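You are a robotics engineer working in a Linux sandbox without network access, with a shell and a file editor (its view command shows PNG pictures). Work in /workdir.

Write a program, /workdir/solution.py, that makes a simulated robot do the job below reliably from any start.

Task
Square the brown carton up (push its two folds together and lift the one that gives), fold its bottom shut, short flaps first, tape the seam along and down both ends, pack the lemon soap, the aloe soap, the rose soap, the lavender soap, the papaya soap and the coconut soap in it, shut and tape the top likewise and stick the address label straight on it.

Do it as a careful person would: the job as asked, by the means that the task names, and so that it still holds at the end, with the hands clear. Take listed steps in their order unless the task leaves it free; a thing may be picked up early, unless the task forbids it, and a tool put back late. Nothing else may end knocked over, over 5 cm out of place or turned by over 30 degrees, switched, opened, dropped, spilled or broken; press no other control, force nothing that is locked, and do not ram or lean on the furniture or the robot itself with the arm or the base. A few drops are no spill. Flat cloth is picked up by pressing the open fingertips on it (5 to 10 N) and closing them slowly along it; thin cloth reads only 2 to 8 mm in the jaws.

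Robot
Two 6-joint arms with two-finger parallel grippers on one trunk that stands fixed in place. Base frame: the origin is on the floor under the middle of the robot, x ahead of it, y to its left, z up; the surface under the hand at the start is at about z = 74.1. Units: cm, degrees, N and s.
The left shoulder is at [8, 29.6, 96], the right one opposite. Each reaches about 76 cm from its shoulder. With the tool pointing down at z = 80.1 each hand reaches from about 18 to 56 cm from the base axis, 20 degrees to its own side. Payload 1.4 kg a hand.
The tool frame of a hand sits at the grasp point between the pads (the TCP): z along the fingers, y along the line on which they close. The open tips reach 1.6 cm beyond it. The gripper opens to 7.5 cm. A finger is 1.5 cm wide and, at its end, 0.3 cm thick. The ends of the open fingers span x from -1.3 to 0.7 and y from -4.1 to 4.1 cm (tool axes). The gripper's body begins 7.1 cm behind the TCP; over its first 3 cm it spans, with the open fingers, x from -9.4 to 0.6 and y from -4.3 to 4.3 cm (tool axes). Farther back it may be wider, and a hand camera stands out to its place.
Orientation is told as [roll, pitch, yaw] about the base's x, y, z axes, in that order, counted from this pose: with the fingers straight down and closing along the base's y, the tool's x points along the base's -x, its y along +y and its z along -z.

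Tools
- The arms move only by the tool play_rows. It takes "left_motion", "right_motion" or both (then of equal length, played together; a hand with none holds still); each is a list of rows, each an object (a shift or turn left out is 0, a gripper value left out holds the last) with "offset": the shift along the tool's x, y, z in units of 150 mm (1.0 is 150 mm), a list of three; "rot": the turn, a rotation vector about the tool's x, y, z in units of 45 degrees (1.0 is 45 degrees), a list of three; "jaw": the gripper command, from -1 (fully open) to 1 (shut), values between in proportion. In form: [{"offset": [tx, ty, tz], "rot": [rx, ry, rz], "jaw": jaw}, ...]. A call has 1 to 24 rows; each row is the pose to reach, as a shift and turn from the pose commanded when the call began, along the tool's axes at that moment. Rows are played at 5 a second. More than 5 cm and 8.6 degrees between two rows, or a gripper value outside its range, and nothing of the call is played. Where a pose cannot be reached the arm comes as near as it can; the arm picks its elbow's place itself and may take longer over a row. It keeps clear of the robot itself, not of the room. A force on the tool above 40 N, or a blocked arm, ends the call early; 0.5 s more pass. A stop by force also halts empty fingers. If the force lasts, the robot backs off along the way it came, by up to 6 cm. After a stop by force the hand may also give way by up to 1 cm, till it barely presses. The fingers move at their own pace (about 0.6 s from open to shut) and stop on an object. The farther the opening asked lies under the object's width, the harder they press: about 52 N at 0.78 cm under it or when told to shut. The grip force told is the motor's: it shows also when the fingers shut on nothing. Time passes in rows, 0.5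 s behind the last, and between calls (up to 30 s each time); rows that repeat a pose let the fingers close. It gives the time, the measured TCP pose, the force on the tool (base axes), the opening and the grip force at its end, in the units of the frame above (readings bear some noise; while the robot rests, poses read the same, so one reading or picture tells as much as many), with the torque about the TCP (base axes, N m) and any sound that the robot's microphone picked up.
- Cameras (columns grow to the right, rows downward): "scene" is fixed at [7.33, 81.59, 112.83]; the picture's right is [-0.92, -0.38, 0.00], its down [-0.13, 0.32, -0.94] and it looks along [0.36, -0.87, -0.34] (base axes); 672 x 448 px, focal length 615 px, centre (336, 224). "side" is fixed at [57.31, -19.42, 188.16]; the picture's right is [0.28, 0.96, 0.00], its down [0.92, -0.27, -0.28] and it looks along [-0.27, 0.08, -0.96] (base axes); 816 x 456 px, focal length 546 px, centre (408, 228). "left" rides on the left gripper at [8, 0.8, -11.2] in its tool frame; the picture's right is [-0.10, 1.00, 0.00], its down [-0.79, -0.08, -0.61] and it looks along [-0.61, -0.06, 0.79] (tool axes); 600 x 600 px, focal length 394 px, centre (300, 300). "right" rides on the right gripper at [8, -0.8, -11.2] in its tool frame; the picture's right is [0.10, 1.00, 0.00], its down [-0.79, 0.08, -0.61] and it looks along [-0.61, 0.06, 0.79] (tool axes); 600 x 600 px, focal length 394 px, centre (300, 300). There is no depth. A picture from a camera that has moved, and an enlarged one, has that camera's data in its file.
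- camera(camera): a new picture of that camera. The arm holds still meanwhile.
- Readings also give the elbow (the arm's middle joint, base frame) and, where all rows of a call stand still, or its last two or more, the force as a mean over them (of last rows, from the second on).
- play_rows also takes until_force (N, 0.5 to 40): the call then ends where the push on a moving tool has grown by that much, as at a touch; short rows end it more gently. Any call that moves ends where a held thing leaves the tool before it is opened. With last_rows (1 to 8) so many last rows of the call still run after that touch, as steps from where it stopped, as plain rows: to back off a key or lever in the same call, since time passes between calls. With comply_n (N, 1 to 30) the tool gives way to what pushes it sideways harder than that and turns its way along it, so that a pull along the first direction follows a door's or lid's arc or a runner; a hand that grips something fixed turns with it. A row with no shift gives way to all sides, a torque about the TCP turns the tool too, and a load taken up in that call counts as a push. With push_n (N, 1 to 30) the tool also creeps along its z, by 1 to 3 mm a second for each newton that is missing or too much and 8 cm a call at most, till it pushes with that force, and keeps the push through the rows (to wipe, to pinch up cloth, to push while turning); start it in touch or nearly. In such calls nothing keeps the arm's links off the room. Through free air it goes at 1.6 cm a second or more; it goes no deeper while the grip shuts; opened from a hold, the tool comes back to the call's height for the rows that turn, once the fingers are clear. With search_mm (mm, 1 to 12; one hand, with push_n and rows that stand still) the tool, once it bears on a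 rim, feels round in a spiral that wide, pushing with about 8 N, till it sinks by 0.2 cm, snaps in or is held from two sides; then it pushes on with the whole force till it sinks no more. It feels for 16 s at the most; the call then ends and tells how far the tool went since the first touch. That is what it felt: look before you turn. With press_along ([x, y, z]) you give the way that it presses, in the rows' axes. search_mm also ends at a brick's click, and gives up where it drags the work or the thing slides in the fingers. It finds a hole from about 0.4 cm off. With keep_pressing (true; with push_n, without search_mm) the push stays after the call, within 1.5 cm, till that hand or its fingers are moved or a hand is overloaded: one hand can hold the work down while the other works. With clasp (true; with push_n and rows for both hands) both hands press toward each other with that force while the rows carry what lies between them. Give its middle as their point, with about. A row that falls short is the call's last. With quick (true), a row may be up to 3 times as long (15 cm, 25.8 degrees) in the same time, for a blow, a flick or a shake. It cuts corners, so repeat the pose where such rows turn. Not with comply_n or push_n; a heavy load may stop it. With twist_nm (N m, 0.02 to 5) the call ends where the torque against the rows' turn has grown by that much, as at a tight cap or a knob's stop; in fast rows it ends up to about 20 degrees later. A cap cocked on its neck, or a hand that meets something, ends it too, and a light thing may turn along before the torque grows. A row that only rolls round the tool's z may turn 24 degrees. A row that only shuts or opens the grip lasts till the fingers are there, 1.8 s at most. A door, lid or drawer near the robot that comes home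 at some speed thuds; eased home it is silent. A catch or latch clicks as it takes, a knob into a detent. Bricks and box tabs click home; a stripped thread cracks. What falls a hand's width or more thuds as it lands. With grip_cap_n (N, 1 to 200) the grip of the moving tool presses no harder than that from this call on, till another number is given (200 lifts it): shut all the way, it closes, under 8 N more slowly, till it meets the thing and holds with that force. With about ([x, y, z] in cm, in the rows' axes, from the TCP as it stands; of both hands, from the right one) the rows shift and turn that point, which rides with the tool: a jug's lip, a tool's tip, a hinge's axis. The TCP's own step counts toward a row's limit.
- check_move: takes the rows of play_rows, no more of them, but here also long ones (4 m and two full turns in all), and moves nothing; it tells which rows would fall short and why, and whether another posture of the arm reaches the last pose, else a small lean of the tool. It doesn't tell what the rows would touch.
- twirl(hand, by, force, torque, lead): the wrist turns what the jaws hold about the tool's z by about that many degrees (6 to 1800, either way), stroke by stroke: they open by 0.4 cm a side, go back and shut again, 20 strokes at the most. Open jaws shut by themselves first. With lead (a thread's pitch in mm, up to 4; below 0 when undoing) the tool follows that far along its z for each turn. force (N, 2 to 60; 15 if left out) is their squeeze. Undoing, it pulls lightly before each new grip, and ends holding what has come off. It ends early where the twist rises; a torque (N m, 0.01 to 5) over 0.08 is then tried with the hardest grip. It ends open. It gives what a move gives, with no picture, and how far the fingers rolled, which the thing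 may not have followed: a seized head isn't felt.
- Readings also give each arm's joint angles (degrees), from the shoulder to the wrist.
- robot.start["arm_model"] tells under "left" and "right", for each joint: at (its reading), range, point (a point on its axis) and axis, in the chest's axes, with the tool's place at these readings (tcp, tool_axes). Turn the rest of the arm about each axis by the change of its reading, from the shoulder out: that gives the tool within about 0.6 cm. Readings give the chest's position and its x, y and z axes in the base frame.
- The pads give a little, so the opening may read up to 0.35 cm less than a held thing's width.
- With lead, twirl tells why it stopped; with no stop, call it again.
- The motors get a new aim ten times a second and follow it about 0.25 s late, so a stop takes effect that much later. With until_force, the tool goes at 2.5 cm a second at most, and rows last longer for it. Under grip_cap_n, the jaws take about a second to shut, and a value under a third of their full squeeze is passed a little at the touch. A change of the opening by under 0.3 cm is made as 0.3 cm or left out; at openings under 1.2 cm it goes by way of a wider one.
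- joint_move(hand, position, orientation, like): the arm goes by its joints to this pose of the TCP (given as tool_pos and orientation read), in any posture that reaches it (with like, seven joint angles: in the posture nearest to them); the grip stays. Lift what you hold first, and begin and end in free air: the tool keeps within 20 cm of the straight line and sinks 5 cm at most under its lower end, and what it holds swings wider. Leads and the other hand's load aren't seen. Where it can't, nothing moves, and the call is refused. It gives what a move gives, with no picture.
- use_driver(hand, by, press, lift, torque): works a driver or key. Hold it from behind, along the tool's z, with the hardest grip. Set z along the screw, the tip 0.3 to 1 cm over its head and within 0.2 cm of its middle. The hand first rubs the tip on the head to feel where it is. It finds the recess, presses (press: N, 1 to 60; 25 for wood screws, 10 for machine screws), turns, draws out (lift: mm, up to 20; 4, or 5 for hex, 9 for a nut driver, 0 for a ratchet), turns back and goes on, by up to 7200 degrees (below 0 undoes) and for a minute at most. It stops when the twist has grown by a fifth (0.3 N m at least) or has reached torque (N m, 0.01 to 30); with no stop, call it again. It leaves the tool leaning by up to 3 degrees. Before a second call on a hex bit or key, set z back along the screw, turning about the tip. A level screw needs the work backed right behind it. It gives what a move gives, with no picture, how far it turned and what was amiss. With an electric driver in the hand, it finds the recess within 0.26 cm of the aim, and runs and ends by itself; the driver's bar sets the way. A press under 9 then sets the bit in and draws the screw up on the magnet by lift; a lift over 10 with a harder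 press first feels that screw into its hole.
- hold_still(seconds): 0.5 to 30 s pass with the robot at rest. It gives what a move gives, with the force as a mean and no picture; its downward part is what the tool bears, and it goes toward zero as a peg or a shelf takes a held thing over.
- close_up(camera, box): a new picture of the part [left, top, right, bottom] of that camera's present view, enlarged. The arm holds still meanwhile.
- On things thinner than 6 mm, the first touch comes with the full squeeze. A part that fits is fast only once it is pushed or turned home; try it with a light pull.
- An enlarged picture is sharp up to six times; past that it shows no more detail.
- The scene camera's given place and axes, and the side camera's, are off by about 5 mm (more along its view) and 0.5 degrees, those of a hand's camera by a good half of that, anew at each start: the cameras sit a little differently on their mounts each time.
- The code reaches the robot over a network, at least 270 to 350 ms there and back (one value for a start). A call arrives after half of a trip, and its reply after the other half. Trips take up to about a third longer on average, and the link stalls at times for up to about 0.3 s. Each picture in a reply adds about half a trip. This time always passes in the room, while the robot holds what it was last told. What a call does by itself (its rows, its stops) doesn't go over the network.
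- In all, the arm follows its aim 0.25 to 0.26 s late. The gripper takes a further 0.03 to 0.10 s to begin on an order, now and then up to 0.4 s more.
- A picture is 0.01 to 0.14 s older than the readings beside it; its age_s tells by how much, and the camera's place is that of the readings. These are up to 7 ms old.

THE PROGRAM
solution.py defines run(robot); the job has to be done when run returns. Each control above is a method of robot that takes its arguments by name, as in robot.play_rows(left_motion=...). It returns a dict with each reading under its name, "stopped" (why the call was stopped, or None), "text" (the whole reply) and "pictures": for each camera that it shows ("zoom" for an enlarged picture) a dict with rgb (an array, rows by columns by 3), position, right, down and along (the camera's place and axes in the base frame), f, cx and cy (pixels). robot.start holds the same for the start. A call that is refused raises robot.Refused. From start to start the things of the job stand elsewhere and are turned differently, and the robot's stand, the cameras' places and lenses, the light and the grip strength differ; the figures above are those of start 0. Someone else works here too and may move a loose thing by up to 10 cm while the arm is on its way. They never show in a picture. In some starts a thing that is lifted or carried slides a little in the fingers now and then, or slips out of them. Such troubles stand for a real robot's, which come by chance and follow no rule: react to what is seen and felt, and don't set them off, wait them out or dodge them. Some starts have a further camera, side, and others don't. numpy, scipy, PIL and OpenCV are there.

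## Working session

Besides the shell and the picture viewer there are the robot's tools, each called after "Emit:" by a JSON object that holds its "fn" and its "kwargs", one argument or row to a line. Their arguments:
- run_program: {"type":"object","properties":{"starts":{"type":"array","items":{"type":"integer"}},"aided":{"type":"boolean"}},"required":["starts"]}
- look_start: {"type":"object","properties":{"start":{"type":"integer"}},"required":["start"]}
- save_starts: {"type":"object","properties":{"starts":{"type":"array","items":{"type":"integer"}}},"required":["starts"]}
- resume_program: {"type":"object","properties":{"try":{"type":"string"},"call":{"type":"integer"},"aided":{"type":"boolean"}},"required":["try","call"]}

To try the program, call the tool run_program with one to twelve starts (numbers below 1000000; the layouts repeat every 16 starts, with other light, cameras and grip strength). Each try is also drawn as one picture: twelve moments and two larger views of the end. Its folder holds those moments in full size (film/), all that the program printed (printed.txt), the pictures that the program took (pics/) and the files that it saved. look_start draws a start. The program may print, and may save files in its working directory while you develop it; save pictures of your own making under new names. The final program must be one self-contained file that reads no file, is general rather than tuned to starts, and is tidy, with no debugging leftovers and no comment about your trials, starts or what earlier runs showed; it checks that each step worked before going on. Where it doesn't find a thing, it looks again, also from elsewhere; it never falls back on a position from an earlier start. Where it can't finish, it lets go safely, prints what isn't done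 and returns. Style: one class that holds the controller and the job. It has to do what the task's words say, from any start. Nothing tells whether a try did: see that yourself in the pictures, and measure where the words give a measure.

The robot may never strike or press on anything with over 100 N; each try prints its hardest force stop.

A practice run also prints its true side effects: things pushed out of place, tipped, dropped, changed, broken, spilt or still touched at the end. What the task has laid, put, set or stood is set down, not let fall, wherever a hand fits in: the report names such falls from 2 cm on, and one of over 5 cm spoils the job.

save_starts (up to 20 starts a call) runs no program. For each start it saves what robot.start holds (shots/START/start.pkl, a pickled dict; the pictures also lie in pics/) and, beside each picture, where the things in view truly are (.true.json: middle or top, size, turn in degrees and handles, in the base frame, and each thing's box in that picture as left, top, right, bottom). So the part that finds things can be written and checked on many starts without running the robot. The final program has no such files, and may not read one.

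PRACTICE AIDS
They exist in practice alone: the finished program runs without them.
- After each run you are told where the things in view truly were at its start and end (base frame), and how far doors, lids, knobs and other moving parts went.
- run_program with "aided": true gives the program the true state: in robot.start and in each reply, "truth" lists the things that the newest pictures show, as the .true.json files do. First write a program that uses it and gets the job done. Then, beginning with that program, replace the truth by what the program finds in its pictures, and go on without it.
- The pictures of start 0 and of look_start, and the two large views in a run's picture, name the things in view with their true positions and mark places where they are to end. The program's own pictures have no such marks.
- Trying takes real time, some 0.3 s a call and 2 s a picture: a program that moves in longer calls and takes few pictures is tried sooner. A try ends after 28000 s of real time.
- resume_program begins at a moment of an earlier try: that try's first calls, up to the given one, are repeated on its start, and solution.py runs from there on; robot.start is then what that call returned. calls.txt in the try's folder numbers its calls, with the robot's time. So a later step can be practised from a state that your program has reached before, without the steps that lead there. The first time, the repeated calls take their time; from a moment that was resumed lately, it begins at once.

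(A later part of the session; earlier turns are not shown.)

```bash
cd /workdir && cat src/a_*.py src/b_*.py src/c_*.py
```

```text
"""Squares a carton up, tapes its bottom, packs six soaps, tapes its top and labels it.

Units are cm, degrees and N. Poses are 4 x 4 matrices in the base frame. The geometry
functions also take stacks of values, so that many candidate motions are rated at once.
"""
import re
from collections import Counter
from functools import cached_property
from itertools import combinations
from types import SimpleNamespace

import cv2
import numpy as np
from scipy.optimize import least_squares
from scipy.spatial.transform import Rotation

X, Y, Z = np.eye(3)
RANDOM = np.random.default_rng(0)


# Geometry

def vec(*values):
    return np.stack(np.broadcast_arrays(*values), -1).astype(float)


def norm(vectors):
    return np.linalg.norm(vectors, axis=-1)


def unit(vectors):
    return vectors / np.maximum(norm(vectors), 1e-12)[..., None]


def sind(angle):
    return np.sin(np.radians(angle))


def cosd(angle):
    return np.cos(np.radians(angle))


def atan2d(y, x):
    return np.degrees(np.arctan2(y, x))


def wrap(angle, period=360.0):
    return (angle + period / 2) % period - period / 2


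def mix(a, b, share):
    return a + (b - a) * np.clip(share, 0, 1)


def from_rotvec(degrees):
    degrees = np.asarray(degrees, float)
    return Rotation.from_rotvec(np.radians(degrees).reshape(-1, 3)).as_matrix().reshape(degrees.shape + (3,))


def rotvec(matrix):
    turns = Rotation.from_matrix(matrix[..., :3, :3].reshape(-1, 3, 3)).as_rotvec()
    return np.degrees(turns).reshape(matrix.shape[:-2] + (3,))


def pose(position=(0, 0, 0), axes=np.eye(3)):
    position = np.asarray(position, float)
    matrix = np.zeros(np.broadcast_shapes(position.shape[:-1], axes.shape[:-2]) + (4, 4))
    matrix[..., :3, :3], matrix[..., :3, 3], matrix[..., 3, 3] = axes[..., :3, :3], position, 1
    return matrix


def shift(x=0, y=0, z=0):
    return pose(vec(x, y, z))


def turn(x=0, y=0, z=0):
    """A turn by this rotation vector."""
    return pose(axes=from_rotvec(vec(x, y, z)))


def level(x, y, z, yaw):
    return shift(x, y, z) @ turn(z=yaw)


def place(matrix):
    return matrix[..., :3, 3]


def heading(matrix, axis=0):
    return atan2d(matrix[..., 1, axis], matrix[..., 0, axis])


def inverse(matrix):
    return np.linalg.inv(matrix)


def apply(matrix, points):
    return (matrix[..., :3, :3] @ np.asarray(points, float)[..., None])[..., 0] + place(matrix)


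def blend(a, b, share):
    axes = a[:3, :3] @ from_rotvec(share * rotvec(inverse(a) @ b))
    return pose(place(a) + share * (place(b) - place(a)), axes)


def apart(a, b):
    """Distance and angle between two poses."""
    return norm(place(a) - place(b)), norm(rotvec(inverse(a) @ b))


def in_rows(ways, step, bend):
    """Divides equally long lists of poses alike, into rows of at most so many cm and degrees. Drops the first pose."""
    counts = np.max([np.divide(apart(way[:-1], way[1:]), [[step], [bend]]) for way in ways.values()], (0, 1)).astype(int) + 1
    return {name: np.array([blend(way[leg], way[leg + 1], (row + 1) / count) for leg, count in enumerate(counts) for row in range(count)])
            for name, way in ways.items()}


def block(frame, xs, ys, zs):
    """A cuboid between these bounds of a frame, as its middle's pose and its half sizes."""
    bounds = np.array([xs, ys, zs], float)
    return frame @ pose(bounds.mean(1)), np.ptp(bounds, axis=1) / 2


def block_gaps(points, blocks):
    """Signed distance of each point of some point sets from the nearest block."""
    points = np.swapaxes(points, -1, -2).astype(np.float32)
    gaps = np.full(points.shape[:-2] + points.shape[-1:], 99, np.float32)
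    for middle, half in blocks:
        back = inverse(middle).astype(np.float32)
        over = np.abs(back[..., :3, :3] @ points + back[..., :3, 3:]) - half[:, None].astype(np.float32)
        gaps = np.minimum(gaps, np.sqrt((np.maximum(over, 0) ** 2).sum(-2)) + np.minimum(over.max(-2), 0))
    return gaps


def search(cost, bounds, count=160, rounds=7):
    """Cross-entropy search. The cost takes one column of values for each pair of bounds."""
    low, high = np.array(bounds, float).T
    trials = RANDOM.uniform(low, high, (2 * count, len(low)))
    trials[0] = (low + high) / 2
    for _ in range(rounds):
        costs = cost(*trials.T[:, :, None])
        elite = trials[np.argsort(costs)[:count // 10]]
        spread = elite.std(0) + (high - low) / 100
        trials = np.clip(RANDOM.normal(elite[RANDOM.integers(4, size=count)], 0.7 * spread), low, high)
        trials[:4] = elite[:4]
    return elite[0], costs.min()
# The arms

SIDE = {"left": 1.0, "right": -1.0}
OTHER = {"left": "right", "right": "left"}
DOWNWARD = turn(y=180)
JOINT_RANGE = np.array([[-148, 173], [-88, 118], [2, 175], [-88, 88], [2, 178], [-118, 118]], float)
JOINT_STIFFNESS = vec(80, 80, 80, 10, 10, 10)
UPPER_ARM, FOREARM, FOREARM_BEND, WRIST_LINK = 26.4, 25.22, 13.76, 7.4
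KNUCKLE = vec(-4.4, 0, -16.63)
TIP = vec(-0.3, 0, 1.6)
WIDE_OPEN = 7.5
NO_LOAD = SimpleNamespace(name=None, width=0, balls=np.zeros((0, 4)), weight=0, centre=TIP)
FINGER_BALLS = np.array([
    [0.1, 0.2, 1.1, 0.5], [-1, 0.2, 1.1, 0.5], [0, 0.4, -0.5, 0.6], [-2.2, 0.4, -0.5, 0.6],
    [-0.2, 0.7, -2.1, 0.8], [-3.3, 0.7, -2.1, 0.8], [-0.4, 0.9, -3.8, 1], [-2.8, 0.9, -3.8, 1],
    [-5.1, 0.9, -3.8, 1], [-0.7, 1.2, -5.8, 1.3], [-4.2, 1.2, -5.8, 1.3], [-7.8, 1.2, -5.8, 1.3]])
PALM_BALLS = np.array(
    [[x, y, -8.8, 2.1] for x in (-1.1, -4.4, -7.7) for y in (-2.6, 2.6)]
    + [[-1.1, 0, -8.8, 2], [-7.7, 0, -10, 2.3], [-4.4, 0, -12.5, 3.2], [-4.4, 0, -16.6, 3.4]]
    + [[x, 0, -12.8, 0.9] for x in (1, 2.7, 4.4, 6.1)] + [[8.9, 0, -12.3, 2]])
LINK_RADII = (4.2, 4.5, 4.2, 4.2, 5.7, 6.6, 6.9, 7.2, 7.5, 3.8)
SURVEY_POSTURES = np.array([
    [25, 15, 85, 65, 45, 100], [60, -30, 100, 70, 85, 90], [25, -5, 120, 65, 110, 100], [45, -35, 125, 40, 105, 20],
    [20, -35, 120, 70, 90, 0], [-15, 15, 120, 70, 40, -10], [-45, -5, 115, 75, 60, -95], [40, 20, 105, 65, 130, -75],
    [70, -35, 110, 70, 130, -90], [65, -15, 85, 70, 120, -95], [10, -5, 105, 75, 135, -95], [-15, 5, 95, 65, 120, -90],
    [-5, -25, 110, 70, 125, -90]], float)


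def arm_joints(hand, tool):
    """Joint angles for a tool pose, and the degrees left to the nearest stop."""
    side = SIDE[hand]
    x, y, z = np.moveaxis(apply(tool, KNUCKLE) - vec(6, 30 * side, 96), -1, 0)
    local = turn(z=-atan2d(y, x)) @ tool @ DOWNWARD
    pitch = atan2d(local[..., 0, 2], local[..., 2, 2])
    roll = -np.degrees(np.arcsin(np.clip(local[..., 1, 2], -1, 1)))
    spin = atan2d(local[..., 1, 0], local[..., 1, 1])
    out, up = np.hypot(x, y) - 2 + WRIST_LINK * sind(pitch), z + WRIST_LINK * cosd(pitch)
    stretch = (out**2 + up**2 - UPPER_ARM**2 - FOREARM**2) / (2 * UPPER_ARM * FOREARM)
    bend = np.degrees(np.arccos(np.clip(stretch, -1, 0.98)))
    q2 = atan2d(out, up) - atan2d(FOREARM * sind(bend), UPPER_ARM + FOREARM * cosd(bend))
    q3 = bend + FOREARM_BEND
    joints = vec(-side * atan2d(y, x), q2, q3, wrap(pitch + 180 - q2 - q3), 90 + side * roll, side * spin)
    return joints, np.minimum(joint_margin(joints), (0.925 - stretch) * 90)


def outward(hand, point):
    return atan2d(point[1] - 30 * SIDE[hand], point[0] - 6)


def joint_margin(joints):
    return np.minimum(joints - JOINT_RANGE[:, 0], JOINT_RANGE[:, 1] - joints).min(-1)


def arm_chain(hand, joints):
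    """The tool pose, and points along the upper arm, the forearm and the wrist."""
    side = SIDE[hand]
    q1, q2, q3, q4, q5, q6 = np.moveaxis(joints, -1, 0)

    def along(angle):
        return vec(sind(angle) * cosd(q1), -side * sind(angle) * sind(q1), cosd(angle))

    shoulder = vec(6, 30 * side, 96) + 2 * along(90)
    wrist = shoulder + UPPER_ARM * along(q2) + FOREARM * along(q2 + q3 - FOREARM_BEND)
    knuckle = wrist + WRIST_LINK * along(q2 + q3 + q4)
    axes = turn(z=-side * q1) @ turn(y=q2 + q3 + q4 - 180) @ turn(x=side * (q5 - 90)) @ turn(z=side * q6)
    links = [shoulder + length * along(q2) for length in (14, 20)]
    links += [wrist - length * along(q2 + q3 - FOREARM_BEND / 2) for length in (0, 4, 8, 12, 16, 20, 24)]
    links.append(knuckle + 6 * along(q2 + q3 + q4 - 90))
    return pose(knuckle, axes @ DOWNWARD) @ pose(-KNUCKLE), np.stack(links, -2)


def arm_balls(hand, joints, opening, load):
    """Centres and radii of balls that cover an arm, with their distances from the fingertips."""
    tool, links = arm_chain(hand, joints)
    finger = FINGER_BALLS + vec(0, opening / 2, 0, 0)
    balls = np.r_[finger, finger * vec(1, -1, 1, 1), PALM_BALLS, load]
    centres = balls[:, :3] @ np.swapaxes(tool[..., :3, :3], -1, -2) + place(tool)[..., None, :]
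    return (np.concatenate([centres, links], -2), np.r_[balls[:, 3], LINK_RADII],
            np.r_[np.abs(balls[:, 2] - TIP[2]), [20] * len(LINK_RADII)])


def pressing(hand, tool, force, point=TIP):
    """The command under which the soft arm, held at this pose, exerts a force at a point of the tool."""
    joints = arm_joints(hand, tool)[0]
    here = apply(arm_chain(hand, joints)[0], point)
    nudged = apply(arm_chain(hand, joints[..., None, :] + 0.01 * np.eye(6))[0], point)
    levers = (nudged - here[..., None, :]) / 100 / np.radians(0.01)
    torques = (levers * np.asarray(force, float)[..., None, :]).sum(-1)
    return arm_chain(hand, joints + np.degrees(torques / JOINT_STIFFNESS))[0]


def fingertip(point, lean_x, lean_y, yaw):
    """The tool pose with the fingertips at a point, pointing down and leaning toward +x and +y."""
    return pose(point, turn(lean_y, -lean_x) @ turn(z=yaw) @ DOWNWARD) @ pose(-TIP)


# The errors of a camera are 18 numbers: shift and turn of its mount, then, if it rides on an arm,
# the offsets of the six joints, and shift and turn of the arm's foot.

ERROR_SIZES = np.r_[0.15, 0.15, 0.5, 0.2, 0.2, 0.2, 0.3, 0.3, 0.3, 2.5, 2.5, 2.5, 0.8, 0.5, 0.4, 0.3, 0.8, 0.3]
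JOINT_PLAY = vec(0.16, 0.07, 0.07, 0.1, 0.1, 0.1)
JOINT_SAG = vec(0, 0.25, 0.25, 1.1, 1.9, 0) / 30


def nudge(values):
    return pose(values[..., :3], from_rotvec(values[..., 3:6]))


def arm_errors(hand, joints, errors):
    """By how much the joints truly stand off their readings, and how the whole arm is displaced."""
    heights = apply(arm_chain(hand, joints[..., None, :] + 0.01 * np.eye(7, 6))[0], (-3, 0, -10))[..., 2]
    levers = (heights[..., :6] - heights[..., 6:]) / np.radians(0.01)
    foot = shift(6, 30 * SIDE[hand], 96)
    return errors[..., 6:12] - JOINT_SAG * levers, foot @ nudge(errors[..., 12:]) @ inverse(foot)


def true_tool(hand, tool, errors):
    """Where a tool truly is that the robot reads at this pose."""
    joints = arm_joints(hand, tool)[0]
    offsets, displaced = arm_errors(hand, joints, errors)
    return displaced @ arm_chain(hand, joints + offsets)[0]


def told_tool(hand, tool, errors):
    """What to command, short of the joints' stops, so that a tool truly gets to this pose."""
    offsets, displaced = arm_errors(hand, arm_joints(hand, tool)[0], errors)
    joints = arm_joints(hand, inverse(displaced) @ tool)[0] - offsets
    return arm_chain(hand, np.clip(joints, JOINT_RANGE[:, 0] + 1, JOINT_RANGE[:, 1] - 1))[0]
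# The things. The carton's frame lies in its middle: x along the long walls, z toward the top.

LENGTH, WIDTH, HALF_HEIGHT, FLAP, BOARD = 22.0, 16.0, 5.1, 8.0, 0.36
FRONT, LEFT, BACK, RIGHT = range(4)
LONG, SHORT = (BACK, FRONT), (RIGHT, LEFT)
BOTTOM, TOP = range(2)
ROBOT_BLOCKS = [block(pose(), (-10, 17.5), (-44, 44), (0, 87)), block(pose(), (-2.5, 0.5), (-2, 2), (85, 200)),
                *(block(shift(6, y), (-5, 5), (-5, 5), (85, 100)) for y in (-30, 30))]


def wall_frame(wall, shear=90):
    """A frame in the middle of a wall's inner face: x along it, y into the carton."""
    x, y, yaw = ((WIDTH / 2 * cosd(shear), -WIDTH / 2 * sind(shear), 0), (LENGTH / 2, 0, 180 - shear))[wall % 2]
    return turn(z=180 * (wall // 2)) @ shift(x, y) @ turn(z=yaw)


def flap_frame(wall, end, angle, shear=90):
    """A frame on a flap's crease: x along it, y toward the flap's inner side, z to its free edge."""
    crease = HALF_HEIGHT - BOARD * (wall % 2)
    return wall_frame(wall, shear) @ turn(y=180 * (end == BOTTOM)) @ shift(z=crease) @ turn(x=-angle)


def half_span(wall):
    return (LENGTH, WIDTH)[wall % 2] / 2


def pinch(along, lean, flip):
    """A tool pose on a flap's free edge, in the flap's frame."""
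    return shift(along, -BOARD / 2, FLAP - 2) @ turn(y=180 + lean) @ turn(z=180 * (flip > 0))


def lying(ground, shear):
    """The carton's pose when its front wall lies on a frame's origin, with the top flaps toward that frame's x."""
    return ground @ pose((0, 0, BOARD), np.c_[Y, Z, X]) @ inverse(wall_frame(FRONT, shear))


def carton_blocks(carton, shear, flaps):
    """The walls by their number, and the flaps by end and wall."""
    blocks = {}
    for wall in range(4):
        half = half_span(wall)
        blocks[wall] = block(carton @ wall_frame(wall, shear), (-half, half), (-BOARD, 0), (-HALF_HEIGHT, HALF_HEIGHT))
        for end in (BOTTOM, TOP):
            frame = carton @ flap_frame(wall, end, flaps[end][wall], shear)
            blocks[end, wall] = block(frame, (BOARD - half, half - BOARD), (-BOARD, 0), (0, FLAP))
    return blocks


# The gun's frame lies in its handle: x toward the roller, z up as it lies on its side.

ROLL, ROLLER, ROLLER_RADIUS, HANDLE_WIDTH, GUN_WEIGHT = vec(12.5, 2.5, 0), vec(23.3, -3.25, 0), 1.25, 2.2, 4.3
GUN_BALLS = np.array([[*ROLL + 3 * vec(cosd(angle), sind(angle), 0), 3] for angle in range(0, 360, 60)]
                     + [[-4.5, 0, 0, 1.8], [5, 0, 0, 1.8], [19, -1.5, 0, 2.5], [22.8, -2.6, -1.5, 1.4], [22.8, -2.6, 1.5, 1.4]])


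def gun_grasp(lean):
    return shift(2.2, 0, -0.3) @ turn(y=180 - lean)


TAPING_GRASP = gun_grasp(6) @ turn(z=180)

# The roller's track: its place along the seam and above it, the handle's slope, and its force along and up.

END = LENGTH / 2 + BOARD + ROLLER_RADIUS
ONSET = [(-END - 2, -5, 110, 0, 0), (-END, -5, 110, 2, 0), (-END, -5, 110, 7, 0), (-END, -2.5, 110, 7, 1)]
OVER_THE_EDGE = [(-END + 0.4, -1, 102, 3, 2), (-END + 0.5, 1, 96, 1, 2), (-END + 2.3, 1.3, 90, 1, 0.5)]
ONTO_THE_SEAM = [(-END + 3, 1.25, 84, 0.5, -6), (-END + 5.2, 1.25, 74, 0.5, -6), (-END + 8, 1.25, 65, 0.5, -6)]
ALONG_THE_SEAM = [(0, 1.25, 55, 1, -6), (5, 1.25, 47, 1.5, -6), (END - 2.5, 1.25, 42, 1, -6), (END - 1.2, 1.25, 40, 1, -3)]
PAST_THE_EDGE = [(END + 0.6, 0.3, 40, 0.5, -0.5), (END + 0.5, -1.5, 40, 0, -1)]
DOWN_THE_END = [(END, -1.8, 40, -7, -1), (END, -4.1, 40, -7, -2)]
CUTS = [(END + 0.7, -3.5, 60, -force, 0) for force in (7, 10, 13, 16, 20)]
LIFT_OFF = [(END + 3, -4, 62, 0, 0), (END + 3, 7, 70, 0, 0)]


def gun_shape(gun):
    """The handle, the core of the roll and the roller."""
    return [block(gun, (-6, 6.8), (-1.1, 1.1), (-1.6, 1.6)), block(gun @ pose(ROLL), (-3.8, 3.8), (-3.8, 3.8), (-2.4, 2.4)),
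            block(gun @ pose(ROLLER), (-1, 1), (-1, 1), (-2.6, 2.6))]


def gun_blocks(gun):
    return [block(gun, (-6, 7), (-1.1, 1.1), (-3, 1.6)), block(gun, (7, 24.5), (-4.5, 8), (-3, 3))]


# The frames of the other things lie in their upper faces, that of the leaflet at its foot.

SOAPS = ("lemon", "aloe", "rose", "lavender", "papaya", "coconut")
SOAP_BALLS, SOAP_WEIGHT = np.array([[-1.8, 0, -1.5, 2.8], [1.8, 0, -1.5, 2.8]]), 1.0
LABEL_HALF = vec(5.7, 3.8, 0.05)
HANGING_LABEL = np.array([[-1, 0, -1.7, 4], [2.5, 0, -3.7, 4.5]])


def label_grip(along, up, pitch, aside):
    """The tool's pose, in the label's frame, as it holds the label's near end, and moved on from there."""
    return shift(along + 1.5 - LABEL_HALF[0], 0, up) @ turn(y=90 + pitch) @ turn(z=90) @ turn(y=-aside) @ pose(-TIP)


def soap_shape(top, width):
    return [(top @ shift(z=-0.31 * width), np.multiply.outer(width, (0.772, 0.5, 0.31)))]


def board_shape(top, length, width):
    return [(top @ shift(z=-0.6), vec(length, width, 1.2) / 2)]


def label_shape(label):
    return [(label @ shift(z=-LABEL_HALF[2]), LABEL_HALF)]


def leaflet_shape(foot):
    return [block(foot @ turn(y=-60), (0, 30.1), (-21, 21), (-0.2, 0))]


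def table_shape(edge):
    return [block(edge, (0, 60), (-48, 48), (-2, 0))]


def feeder_blocks(label):
    return [block(label, (-3.5, 8.6), (-5.9, 5.9), (-8.6, 0)), *label_shape(label)]


BULK = {"gun": gun_blocks, "label": feeder_blocks, "table edge": lambda edge: []}
```

```bash
cd /workdir && cat src/e_*.py src/f_*.py
```

```text
class Packer:
    """The controller and the job."""

    def __init__(self, robot):
        self.robot, self.troubles = robot, (RuntimeError, robot.Refused)
        self.fixed = {name: picture for name, picture in robot.start["pictures"].items() if name not in SIDE}
        self.errors = {camera: np.zeros(18) for camera in (*SIDE, *self.fixed)}
        self.reading, self.at, self.force, self.width = {}, {}, {}, {}
        self.read(robot.start)
        self.command, self.aim, self.astray = dict(self.reading), dict(self.at), set(SIDE)
        self.mount = {hand: inverse(self.reading[hand]) @ told_frame(robot.start["pictures"][hand]) for hand in SIDE}
        self.opening = {hand: WIDE_OPEN for hand in SIDE}
        self.load = {hand: NO_LOAD for hand in SIDE}
        self.heard, self.table = "", 74.5
        self.carton, self.doubts, self.shear, self.flaps = None, [], 2.0, np.zeros((2, 4))
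        self.found, self.furniture, self.strays = {}, {}, set()
        self.taped, self.packed, self.labelled = [], [], False
        self.tries, self.upset = Counter(), False

    # Talking to the robot. Readings and commands are as the motors have them; "at" and "aim" are the true poses.

    def call(self, name, **arguments):
        reply = getattr(self.robot, name)(**arguments)
        self.read(reply)
        self.heard += " ".join(re.findall("heard:.*", reply["text"]))
        return reply

    def read(self, reply):
        for hand in SIDE:
            if hand + "_tool_pos" in reply:
                axes = Rotation.from_euler("xyz", reply[hand + "_orientation"], degrees=True).as_matrix()
                self.reading[hand] = pose(reply[hand + "_tool_pos"], axes) @ DOWNWARD
                self.at[hand] = true_tool(hand, self.reading[hand], self.errors[hand])
                self.force[hand] = np.array(reply.get(hand + "_mean force", reply[hand + "_ft_force"]))
                self.width[hand] = reply[hand + "_gripper_width"]

    def play(self, paths):
        """Plays one pose a row for each hand. Goes on where a row falls just a little short."""
        commands = {}
        for hand, path in paths.items():
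            if arm_joints(hand, np.array(path))[1].min() < -10:
                raise RuntimeError(f"the {hand} arm can't reach that far")
            bearing = pressing(hand, np.array(path), self.load[hand].weight * Z, self.load[hand].centre)
            commands[hand] = np.r_[[self.command[hand]], told_tool(hand, bearing, self.errors[hand])]
        commands, lacking = in_rows(commands, 4.8, 8.3), 0.0
        while any(map(len, commands.values())):
            motions = {}
            for hand, rows in commands.items():
                steps = inverse(self.command[hand]) @ rows[:24]
                jaw = 1 - 2 * self.opening[hand] / WIDE_OPEN
                motions[hand + "_motion"] = [{"offset": offset.tolist(), "rot": rot.tolist(), "jaw": float(jaw)}
                                             for offset, rot in zip(place(steps) / 15, rotvec(steps) / 45)]
            reply, played = self.call("play_rows", **motions), 24
            for row, distance, angle in re.findall(r"row (\d+):[^)]*?short by ([\d.]+) cm and ([\d.]+)", reply["text"]):
                played, lacking = int(row), lacking + float(distance) + float(angle) / 4
                self.astray.update(paths)
            for hand, rows in commands.items():
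                self.command[hand], commands[hand] = self.reading[hand] if reply["stopped"] else rows[:played][-1], rows[played:]
            if reply["stopped"] or lacking > 2:
                self.astray.update(paths)
                raise RuntimeError(reply["stopped"] or "a pose is out of reach")
        self.aim.update({hand: path[-1] for hand, path in paths.items()})
        if any(self.lost(hand) for hand in paths):
            raise RuntimeError("a thing has slipped out of the fingers")

    def move(self, ways, step=2.5, bend=6.0, rest=0):
        """Goes in straight lines through the poses given for each hand, by so many cm and degrees a row."""
        paths = in_rows({hand: np.r_[[self.aim[hand]], np.reshape(way, (-1, 4, 4))] for hand, way in ways.items()}, step, bend)
        self.play({hand: [*path] + [path[-1]] * rest for hand, path in paths.items()})

    def settle(self, goals, within=0.25, most=3.0, tries=3):
        """Makes up for the arms' softness: aims beyond the goals, by so many cm at most, till the hands are there."""
        for _ in range(tries):
            aims = {}
            for hand, goal in goals.items():
                distance, angle = apart(goal, self.at[hand])
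                if distance > within or angle > 6 * within:
                    wanted, got, aimed = arm_joints(hand, np.array([goal, self.at[hand], self.aim[hand]]))[0]
                    beyond = arm_chain(hand, aimed + wanted - got)[0]
                    aims[hand] = blend(goal, beyond, min(1.0, most / max(apart(goal, beyond)[0], 0.01)))
            if aims:
                self.move(aims, step=1.0)

    def steer(self, ways, aims=None, step=1.5, within=0.35, most=2.0):
        """Goes exactly through poses, settling at each. Aims, if given, allow for the forces that are expected there."""
        aims, slack = aims or ways, dict.fromkeys(ways, pose())
        for index in range(min(map(len, ways.values()))):
            self.move({hand: slack[hand] @ way[index] for hand, way in aims.items()}, step=step)
            self.settle({hand: way[index] for hand, way in ways.items()}, within, most, 2)
            if any(apart(way[index], self.at[hand])[0] > within + most / 2 for hand, way in ways.items()):
                raise RuntimeError("something holds the hand up")
            slack = {hand: blend(way[index], self.aim[hand], 0.7) @ inverse(way[index]) for hand, way in aims.items()}

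    def anchor(self, hand):
        """Rows count from the commanded pose. This sets it anew, in free air, once it is in doubt."""
        if hand in self.astray:
            tool = self.reading[hand]
            angles = Rotation.from_matrix((tool @ DOWNWARD)[:3, :3]).as_euler("xyz", degrees=True)
            try:
                self.call("joint_move", hand=hand, position=place(tool).tolist(), orientation=angles.tolist())
            except self.robot.Refused:
                return
            self.command[hand], self.aim[hand] = tool, self.at[hand]
            self.astray.remove(hand)

    def grip(self, hand, opening):
        self.opening[hand] = opening
        self.play({hand: [self.aim[hand]] * 5})
        return self.width[hand]

    def holds(self, hand, width):
        return width - min(0.9, 0.7 * width) < self.width[hand] < width + 0.6

    def lost(self, hand):
        return self.width[hand] < self.load[hand].width - 0.9

    def resisted(self, hand, direction):
        """About how hard the fingertips push that way, as the arm's bending shows."""
        give = apply(pressing(hand, self.at[hand], direction), TIP) - apply(self.at[hand], TIP)
        return (apply(self.aim[hand], TIP) - apply(self.at[hand], TIP)) @ give / (give @ give)

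    def wait(self, seconds):
        self.call("hold_still", seconds=seconds)

    # Carrying

    def take_up(self, hand, name, grasp, balls, weight):
        """Notes that a hand now carries a thing, which these balls cover. The grasp is the tool's pose in the thing's frame."""
        centres = apply(inverse(grasp), balls[:, :3])
        self.load[hand] = SimpleNamespace(name=name, grasp=grasp, width=self.width[hand], balls=np.c_[centres, balls[:, 3]],
                                          weight=weight, centre=np.average(centres, 0, balls[:, 3]**3))

    def lifted(self, hand, tool):
        """Poses over these, and a little nearer where the arm is stretched."""
        out = (place(tool) - vec(6, 30 * SIDE[hand], 0)) * vec(1, 1, 0)
        return pose(7.5 * Z - np.interp(norm(out), (45, 55), (0, 2))[..., None] * unit(out)) @ tool

    def pick_up(self, hand, name, grasp, width, balls, weight):
        self.travel(hand, self.lifted(hand, self.frame(name) @ grasp), np.clip(width + 2, 5.5, WIDE_OPEN))
        self.strays.add(name)
        self.check_thing(name, hand)
        tool = self.frame(name) @ grasp
        self.steer({hand: shift(z=vec(3, 1.2)) @ tool})
        self.move({hand: shift(z=place(tool)[2] - place(self.at[hand])[2]) @ self.aim[hand]}, step=0.6)
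        self.grip(hand, 0)
        if not self.holds(hand, width):
            raise RuntimeError(f"the fingers missed the {name}")
        self.take_up(hand, name, shift(z=place(self.at[hand])[2] - place(tool)[2]) @ grasp, balls, weight)
        self.strays.remove(name)
        del self.furniture[name]
        self.move({hand: shift(z=2.5) @ tool}, step=1.0)

    def set_down(self, hand, frame):
        """Lowers what a hand carries from close above to its place, lets go and withdraws."""
        load = self.load[hand]
        tool = frame @ load.grasp
        self.move({hand: shift(z=2.5) @ tool}, bend=5)
        self.settle({hand: shift(z=2.5) @ tool}, tries=1)
        self.move({hand: shift(z=-2.7) @ self.aim[hand]}, step=0.7)
        self.load[hand] = NO_LOAD
        self.note(load.name, (*place(frame), heading(frame), *self.found[load.name][4:]))
        self.move({hand: tool}, rest=1)
        self.grip(hand, np.clip(load.width + 2, 5.5, WIDE_OPEN))
        self.move({hand: self.lifted(hand, tool)})
        self.check_thing(load.name, hand, 99)

    def carry_to(self, hand, frame):
        self.travel(hand, shift(z=4) @ self.lifted(hand, frame @ self.load[hand].grasp))
        self.set_down(hand, frame)

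    # Keeping clear

    def room(self, *but):
        """The blocks of all that stands about, besides the carton and the table."""
        return ROBOT_BLOCKS + [part for name, parts in self.furniture.items() if name not in but for part in parts]

    def panels(self, *but):
        return [part for carton in (self.carton, *self.doubts) if carton is not None
                for name, part in carton_blocks(carton, self.shear, self.flaps).items() if name not in but]

    def top(self):
        return block(pose(), (0, 150), (-150, 150), (self.table - 30, self.table))

    def rest(self, hand):
        """Where a hand is out of the way."""
        return fingertip((30, 32 * SIDE[hand], 100), 20, 0, 0)

    def balls(self, hand, tool=None):
        joints = arm_joints(hand, self.at[hand] if tool is None else tool)[0]
        return arm_balls(hand, joints, self.opening[hand], self.load[hand].balls)

    def risk(self, hand, tools, blocks, touched=(), other=None, clear=2.0):
        """How near each of some ways comes to joint stops, to blocks and to the other arm.

        The fingertips may meet the touched blocks. The other hand stays, unless its way is given.
        """
        margin = arm_joints(hand, tools)[1]
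        centres, radii, depths = self.balls(hand, tools)
        gaps = block_gaps(centres, blocks) - radii
        hit = np.clip(0.2 - gaps.min(-1), 0, 0.5)
        lack = np.maximum(clear - gaps, np.minimum(clear, depths / 3 - 1.2) + radii - block_gaps(centres, touched))
        theirs, their_radii, _ = self.balls(OTHER[hand], other)
        squares = ((centres**2).sum(-1)[..., None] + (theirs**2).sum(-1)[..., None, :]
                   - 2 * centres @ np.swapaxes(theirs, -1, -2))
        between = (np.sqrt(np.abs(squares).astype(np.float32)) - their_radii.astype(np.float32)).min(-1)
        lack = np.maximum(np.maximum(lack, clear + 1 + radii - between), 0)
        short = np.maximum(12 - margin, 0)
        return (lack.max(-1)**2 + (lack**2).sum(-1) / 8 + 15 * hit + (short / 5)**2 + 50 * (margin < 2)).sum(-1)

    def travel(self, hand, goal, opening=None):
        """Takes a hand through free air to a pose, round whatever is in the way."""
        blocks = self.room() + self.panels() + [self.top()]
        self.opening[hand] = self.opening[hand] if opening is None else opening
        self.anchor(hand)
        start, end = arm_joints(hand, np.array([self.aim[hand], goal]))[0]

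        def way(detour, count):
            share = np.linspace(0, 1, count)[:, None]
            joints = (mix(start, end, share) + np.sin(np.pi * share) * vec(*detour[:6])
                      + np.sin(2 * np.pi * share) * vec(*detour[6:]))
            low, high = np.minimum(start, end), np.maximum(start, end)
            limits = np.minimum(JOINT_RANGE[:, 0] + [4, 4, 30, 4, 8, 4], low), np.maximum(JOINT_RANGE[:, 1] - 8, high)
            return arm_chain(hand, np.clip(joints, *limits))[0]

        def cost(*detour):
            tools = way(detour, 22)
            length = norm(np.diff(place(tools), axis=-2)).sum(-1)
            return self.risk(hand, tools[:, 1:-1], blocks, clear=3) * (length + 10) / 50 + norm(vec(*detour))[:, 0] / 15

        detour = np.zeros(12)
        if cost(*detour[:, None, None])[0] > 1.5:
            detour = search(cost, [(-size, size) for size in (30, 40, 40, 45, 30, 30, 15, 20, 20, 20, 15, 15)], 80, 9)[0]
        tools = way(detour, 300)
        length, angle = apart(tools[:-1], tools[1:])
        rows = np.cumsum(np.maximum(length / 3.6, angle / 7.2))
        ends = np.searchsorted(rows, np.linspace(0, rows[-1], int(rows[-1]) + 2)[1:-1])
        self.play({hand: [*tools[ends + 1], goal]})

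    def withdraw(self, hand):
        """Takes a hand a little up and back, off whatever it touches."""
        def tool(x, y, z, back):
            return shift(x, y, z) @ self.at[hand] @ shift(z=-back)

        def cost(*values):
            return self.risk(hand, tool(*values), self.room() + self.panels()) + (norm(vec(*values)[:, 0] - (0, 0, 3, 5)) / 2)**2

        self.move({hand: tool(*search(cost, [(-3, 3), (-3, 3), (0, 6), (0, 8)], 60, 4)[0])}, step=1.5)

    def plan_touch(self, hand, points, force, other):
        """A stance of the shut hand, as its pose with the tips at the origin, in which both tips can press down on these points."""
        self.opening[hand] = 0
        points = np.reshape(points, (-1, 3))

        def stance(lean_x, lean_y, yaw):
            return fingertip((0, 0, 0), lean_x, lean_y, outward(hand, points[0]) + yaw)

        def cost(*values):
            lopsided = stance(*values)[:, 0, 2, 1] / sind(20)
            tools = pose(points) @ stance(*values)
            strained = np.maximum(8 - arm_joints(hand, pressing(hand, tools, force))[1].min(-1), 0)
            return (self.risk(hand, tools, self.room(), self.panels(), other) + (strained / 2)**2
                    + lopsided**2 + ((vec(*values)[:, 0] / vec(35, 35, 120))**2).sum(-1))

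        values, risk = search(cost, [(-42, 42), (-42, 42), (-110, 110)], 240)
        self.log('touch', hand, values, round(risk, 1))
        return stance(*values)
    # Looking

    def see(self, camera, target=None, radius=22):
        """A new view. That of a fixed camera is enlarged round the target."""
        if camera in SIDE:
            return self.view(camera, self.call("camera", camera=camera)["pictures"][camera])
        whole = self.view(camera, self.fixed[camera])
        size = vec(*whole.rgb.shape[1::-1])
        half = size * min(0.5, whole.f * radius / norm(target - place(whole.frame)) / size[1])
        middle = np.clip(project(whole, target), half, size - half)
        box = np.r_[middle - half, middle + half].astype(int).tolist()
        return self.view(camera, self.call("close_up", camera=camera, box=box)["pictures"]["zoom"])

    def view(self, camera, picture):
        view = SimpleNamespace(camera=camera, rgb=np.ascontiguousarray(picture["rgb"], np.uint8), f=picture["f"],
                               centre=vec(picture["cx"], picture["cy"]) - 0.5, told=told_frame(picture),
                               tool=self.reading.get(camera), cast=1.0, maps={})
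        view.frame, hulls = true_frame(view, self.errors[camera]), []
        if camera in SIDE:
            grey_gripper = view.rgb[470:590, 220:380].mean((0, 1))
            view.cast = (grey_gripper / grey_gripper.mean())**0.3
            hulls = [apply(self.at[camera], points) for points in gripper_hulls(self.width[camera])]
        balls = np.concatenate([np.c_[self.balls(hand)[:2]] + vec(0, 0, 0, 0.8) for hand in SIDE if hand != camera])
        view.free = free_range(view, ROBOT_BLOCKS, balls, hulls)
        return view

    def viewpoint(self, hand, target, distance, slant):
        """A tool pose with the target in the clear part of its picture, seen from above at about this slant to +x and +y."""
        camera = pose(axes=np.c_[-Y, -X, -Z]) @ turn(x=-19) @ inverse(self.mount[hand])
        blocks = self.room() + self.panels() + [self.top()]

        def tool(slant_x, slant_y, spin, far):
            return pose(target) @ turn(-slant_y, slant_x) @ turn(z=outward(hand, target) + spin) @ shift(z=far) @ camera

        def cost(*values):
            amiss = (vec(*values)[:, 0] - vec(*slant, 0, distance)) / vec(20, 20, 80, distance / 5)
            return self.risk(hand, tool(*values), blocks, clear=4) + (amiss**2).sum(-1)

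        return tool(*search(cost, [(-60, 60), (-60, 60), (-110, 110), (0.7 * distance, 1.6 * distance)])[0])

    def survey(self):
        """Looks the table over from many postures. That also shows how far the readings are off."""
        low = min(place(tool)[2] for tool in self.at.values())
        self.furniture["unseen"] = [block(pose(), (0, 150), (-150, 150), (0, min(88, low - 6))),
                                    block(pose(), (46, 150), (-45, 45), (0, 104))]
        views = []
        self.travel("left", self.rest("left"), 0)
        for hand in ("right", "left"):
            for tool in arm_chain(hand, SURVEY_POSTURES)[0]:
                self.travel(hand, tool, 0)
                views.append(self.see(hand))
        views += [self.see(camera, vec(*target)) for camera in self.fixed for target in ((45, 25, 76), (58, -8, 82), (42, -42, 76))]
        self.errors, _, support = adjust(views)
        if min(support[hand] for hand in SIDE) < 200:
            raise RuntimeError("the cameras show too little to go by")
        self.fixed = {camera: picture for camera, picture in self.fixed.items() if support[camera] > 25}
        for hand in SIDE:
            self.at[hand], self.aim[hand] = true_tool(hand, np.array([self.reading[hand], self.command[hand]]), self.errors[hand])
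        self.log(support)
        return [view for view in views if view.camera in (*SIDE, *self.fixed)]

    def find_things(self, views):
        self.carton = lying(shift(40, 0, self.table), self.shear)
        if not self.fit_carton(best_views(views, place(self.carton), 24), (20, 22, 3, 30, 0, 0)):
            self.look_at_carton(spans=(20, 22, 3, 45, 0, 0))
        self.table = place(self.ground())[2]
        x, y, z = *place(self.carton)[:2], self.table
        self.seek("leaflet", views, (x + 24, y, z, 0), (14, 25, 0.3, 45))
        self.seek("table edge", views, (x - 20, y, z, 0), (9, 0, 0, 15))
        self.seek("label", views, (44, y - 42, z + 8.5, 0), (20, 22, 1, 35))
        self.seek("gun", views, (32, y - 30, z + 3.9, 0), (20, 22, 0.5, 45))
        label = self.frame("label")
        self.seek("tool board", views, (*apply(label, (-1.5, 6.8, 0))[:2], z + 1.2, heading(label), 32, 26.5), (5, 5, 0, 20, 2, 2))
        for name in SOAPS:
            self.seek(name, views, (50, y + 38, z + 4.2, 0, 4.85), (32, 28, 0.6, 100, 0.6))
        middle = np.median([self.found[name][:2] for name in SOAPS], 0)
        self.seek("soap board", views, (*middle, z + 1.2, 0, 21, 30), (6, 6, 0, 100, 3, 4))
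        del self.furniture["unseen"]

    def frame(self, name):
        return level(*self.found[name][:4])

    def note(self, name, values):
        self.found[name] = np.array(values, float)
        self.furniture[name] = BULK.get(name, MODELS[name][0])(self.frame(name), *values[4:])

    def nearer_hand(self, point):
        return "left" if point[1] > place(self.carton)[1] - 15 else "right"

    def seek(self, name, views, guess, spans):
        """Finds a thing within spans of a guess of its x, y, z, yaw and sizes; if need be, in new views from elsewhere."""
        shape, marks = MODELS[name]
        target, spans = vec(*guess[:3]), np.array(spans, float)
        hand = self.nearer_hand(target)
        for slant in ((-10, 0), (-30, 25), (-30, -25), None):
            if views:
                chosen = [hidden_by(view, self.panels()) for view in best_views(views, target, max(spans[:2]))]
                values, quality = fit(chosen, lambda *at: shape(level(*at[:4]), *at[4:]), marks, guess, spans)
                self.sought(name, values, quality, views)
                if quality > (0.72 if name in (*SOAPS, "gun", "label") else 0.6):
                    return self.note(name, values)
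            if slant is None:
                raise RuntimeError(f"the {name} can't be found")
            self.travel(hand, self.viewpoint(hand, target, 36, slant))
            views, spans[:2] = views + [self.see(hand)], spans[:2] + 3

    def look_for(self, name):
        """Finds a thing anew that has been moved or has fallen. Views from several sides tell how high it lies."""
        x, y, _, *others = self.found[name]
        target = vec(x, y, self.table + 6)
        hand, views = self.nearer_hand(target), []
        for slant in ((-25, 25), (-25, -25), (-5, 0)):
            self.travel(hand, self.viewpoint(hand, target, 36, slant), 0)
            views.append(self.see(hand))
        self.seek(name, views, (*target, *others), (18, 18, 3.5, 180, 0.05)[:3 + len(others)])

    def check_thing(self, name, hand, limit=1.5):
        """Makes sure, from where a hand is, that a thing still lies where it was, and notes more exactly where."""
        before, tool, sizes = self.frame(name), self.aim[hand], [0.1] * (len(self.found[name]) - 4)
        self.seek(name, [self.see(hand)], self.found[name], (12, 12, 0.1, 45, *sizes))
        if np.dot(apart(before, self.frame(name)), (1, 0.1)) > limit or self.aim[hand] is not tool:
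            raise RuntimeError(f"the {name} has moved")

    def ground(self):
        """The frame on the table under the front wall of the carton while it lies."""
        return self.carton @ inverse(lying(pose(), self.shear))

    def lies(self):
        return abs(self.carton[2, 2]) < 0.5

    def upper(self):
        """The end of the standing carton that is up."""
        return TOP if self.carton[2, 2] > 0.5 else BOTTOM

    def fit_carton(self, views, spans):
        """Fits the carton's x, y, z, yaw, shear and upper flaps anew, within spans. Tells whether the views bear it out."""
        def state(carton, x, y, z, yaw, shear, *angles):
            flaps, shear = self.flaps.tolist(), np.maximum(shear, 2)
            flaps[self.upper()] = angles or flaps[self.upper()]
            sheared = wall_frame(FRONT, self.shear) @ inverse(wall_frame(FRONT, shear)) if carton[2, 1] > 0.5 else pose()
            return level(x, y, z, yaw) @ pose(axes=carton) @ sheared, shear, flaps

        angles, fits = self.flaps[self.upper()] if spans[5] else (), []
        for carton in (self.carton, *self.doubts):
            values, quality = fit(views, lambda *at: list(carton_blocks(*state(carton, *at)).values()), carton_marks(self.flaps),
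                                  (*place(carton), 0, self.shear, *angles), np.r_[spans[:5], [spans[5]] * len(angles)])
            fits.append((quality, state(carton, *values)))
        quality, (carton, shear, flaps) = max(fits, key=lambda pair: pair[0])
        if quality > 0.6:
            self.carton, self.doubts, self.shear, self.flaps = carton, [], shear, np.array(flaps)
        self.fitted(views, quality)
        return quality > 0.6

    def look_at_carton(self, hands=("right", "left"), spans=None):
        """Sees how the carton and its flaps stand, with these hands' cameras and the fixed ones; if need be, again from elsewhere."""
        shearing = 0 if self.taped else 10 if self.flaps.max() > 60 else 40
        bending = 0 if self.lies() or self.upper() in self.taped else 60
        target, spans = self.bulk_middle(self.carton), spans or (12, 12, 0, 30, shearing, bending)
        for slant in ((-15, 40), (-35, 25), (0, 25)):
            for hand in hands:
                self.travel(hand, self.viewpoint(hand, target, 40, vec(*slant) * vec(1, SIDE[hand])))
            if self.fit_carton([self.see(camera, target) for camera in (*hands, *self.fixed)], spans):
                return
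            spans = np.multiply(spans, 1.4)
        raise RuntimeError("the carton can't be made out")

    def check_carton(self, hands, limit=1.5):
        """Makes sure, from where these hands are, that the carton is still where they are about to touch it."""
        before, target = self.carton, self.bulk_middle(self.carton)
        found = self.fit_carton([self.see(camera, target) for camera in (*hands, *self.fixed)], (12, 12, 0, 30, 0, 0))
        if not found or np.dot(apart(before, self.carton), (1, 0.15)) > limit:
            raise RuntimeError("the carton has moved")

    def corners(self, carton):
        signs = vec(*np.meshgrid((-1, 1), (-1, 1), (-1, 1))).reshape(8, 3)
        return np.concatenate([apply(middle, signs * half) for middle, half in carton_blocks(carton, self.shear, self.flaps).values()])

    def bulk_middle(self, carton):
        corners = self.corners(carton)
        return (corners.min(0) + corners.max(0)) / 2

    def on_table(self, centre, axes):
        """The pose in which the carton, turned so, touches the table with its bulk over a point."""
        turned = pose(axes=axes)
        return pose((*(centre[:2] - self.bulk_middle(turned)[:2]), self.table - self.corners(turned)[:, 2].min()), axes)
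```

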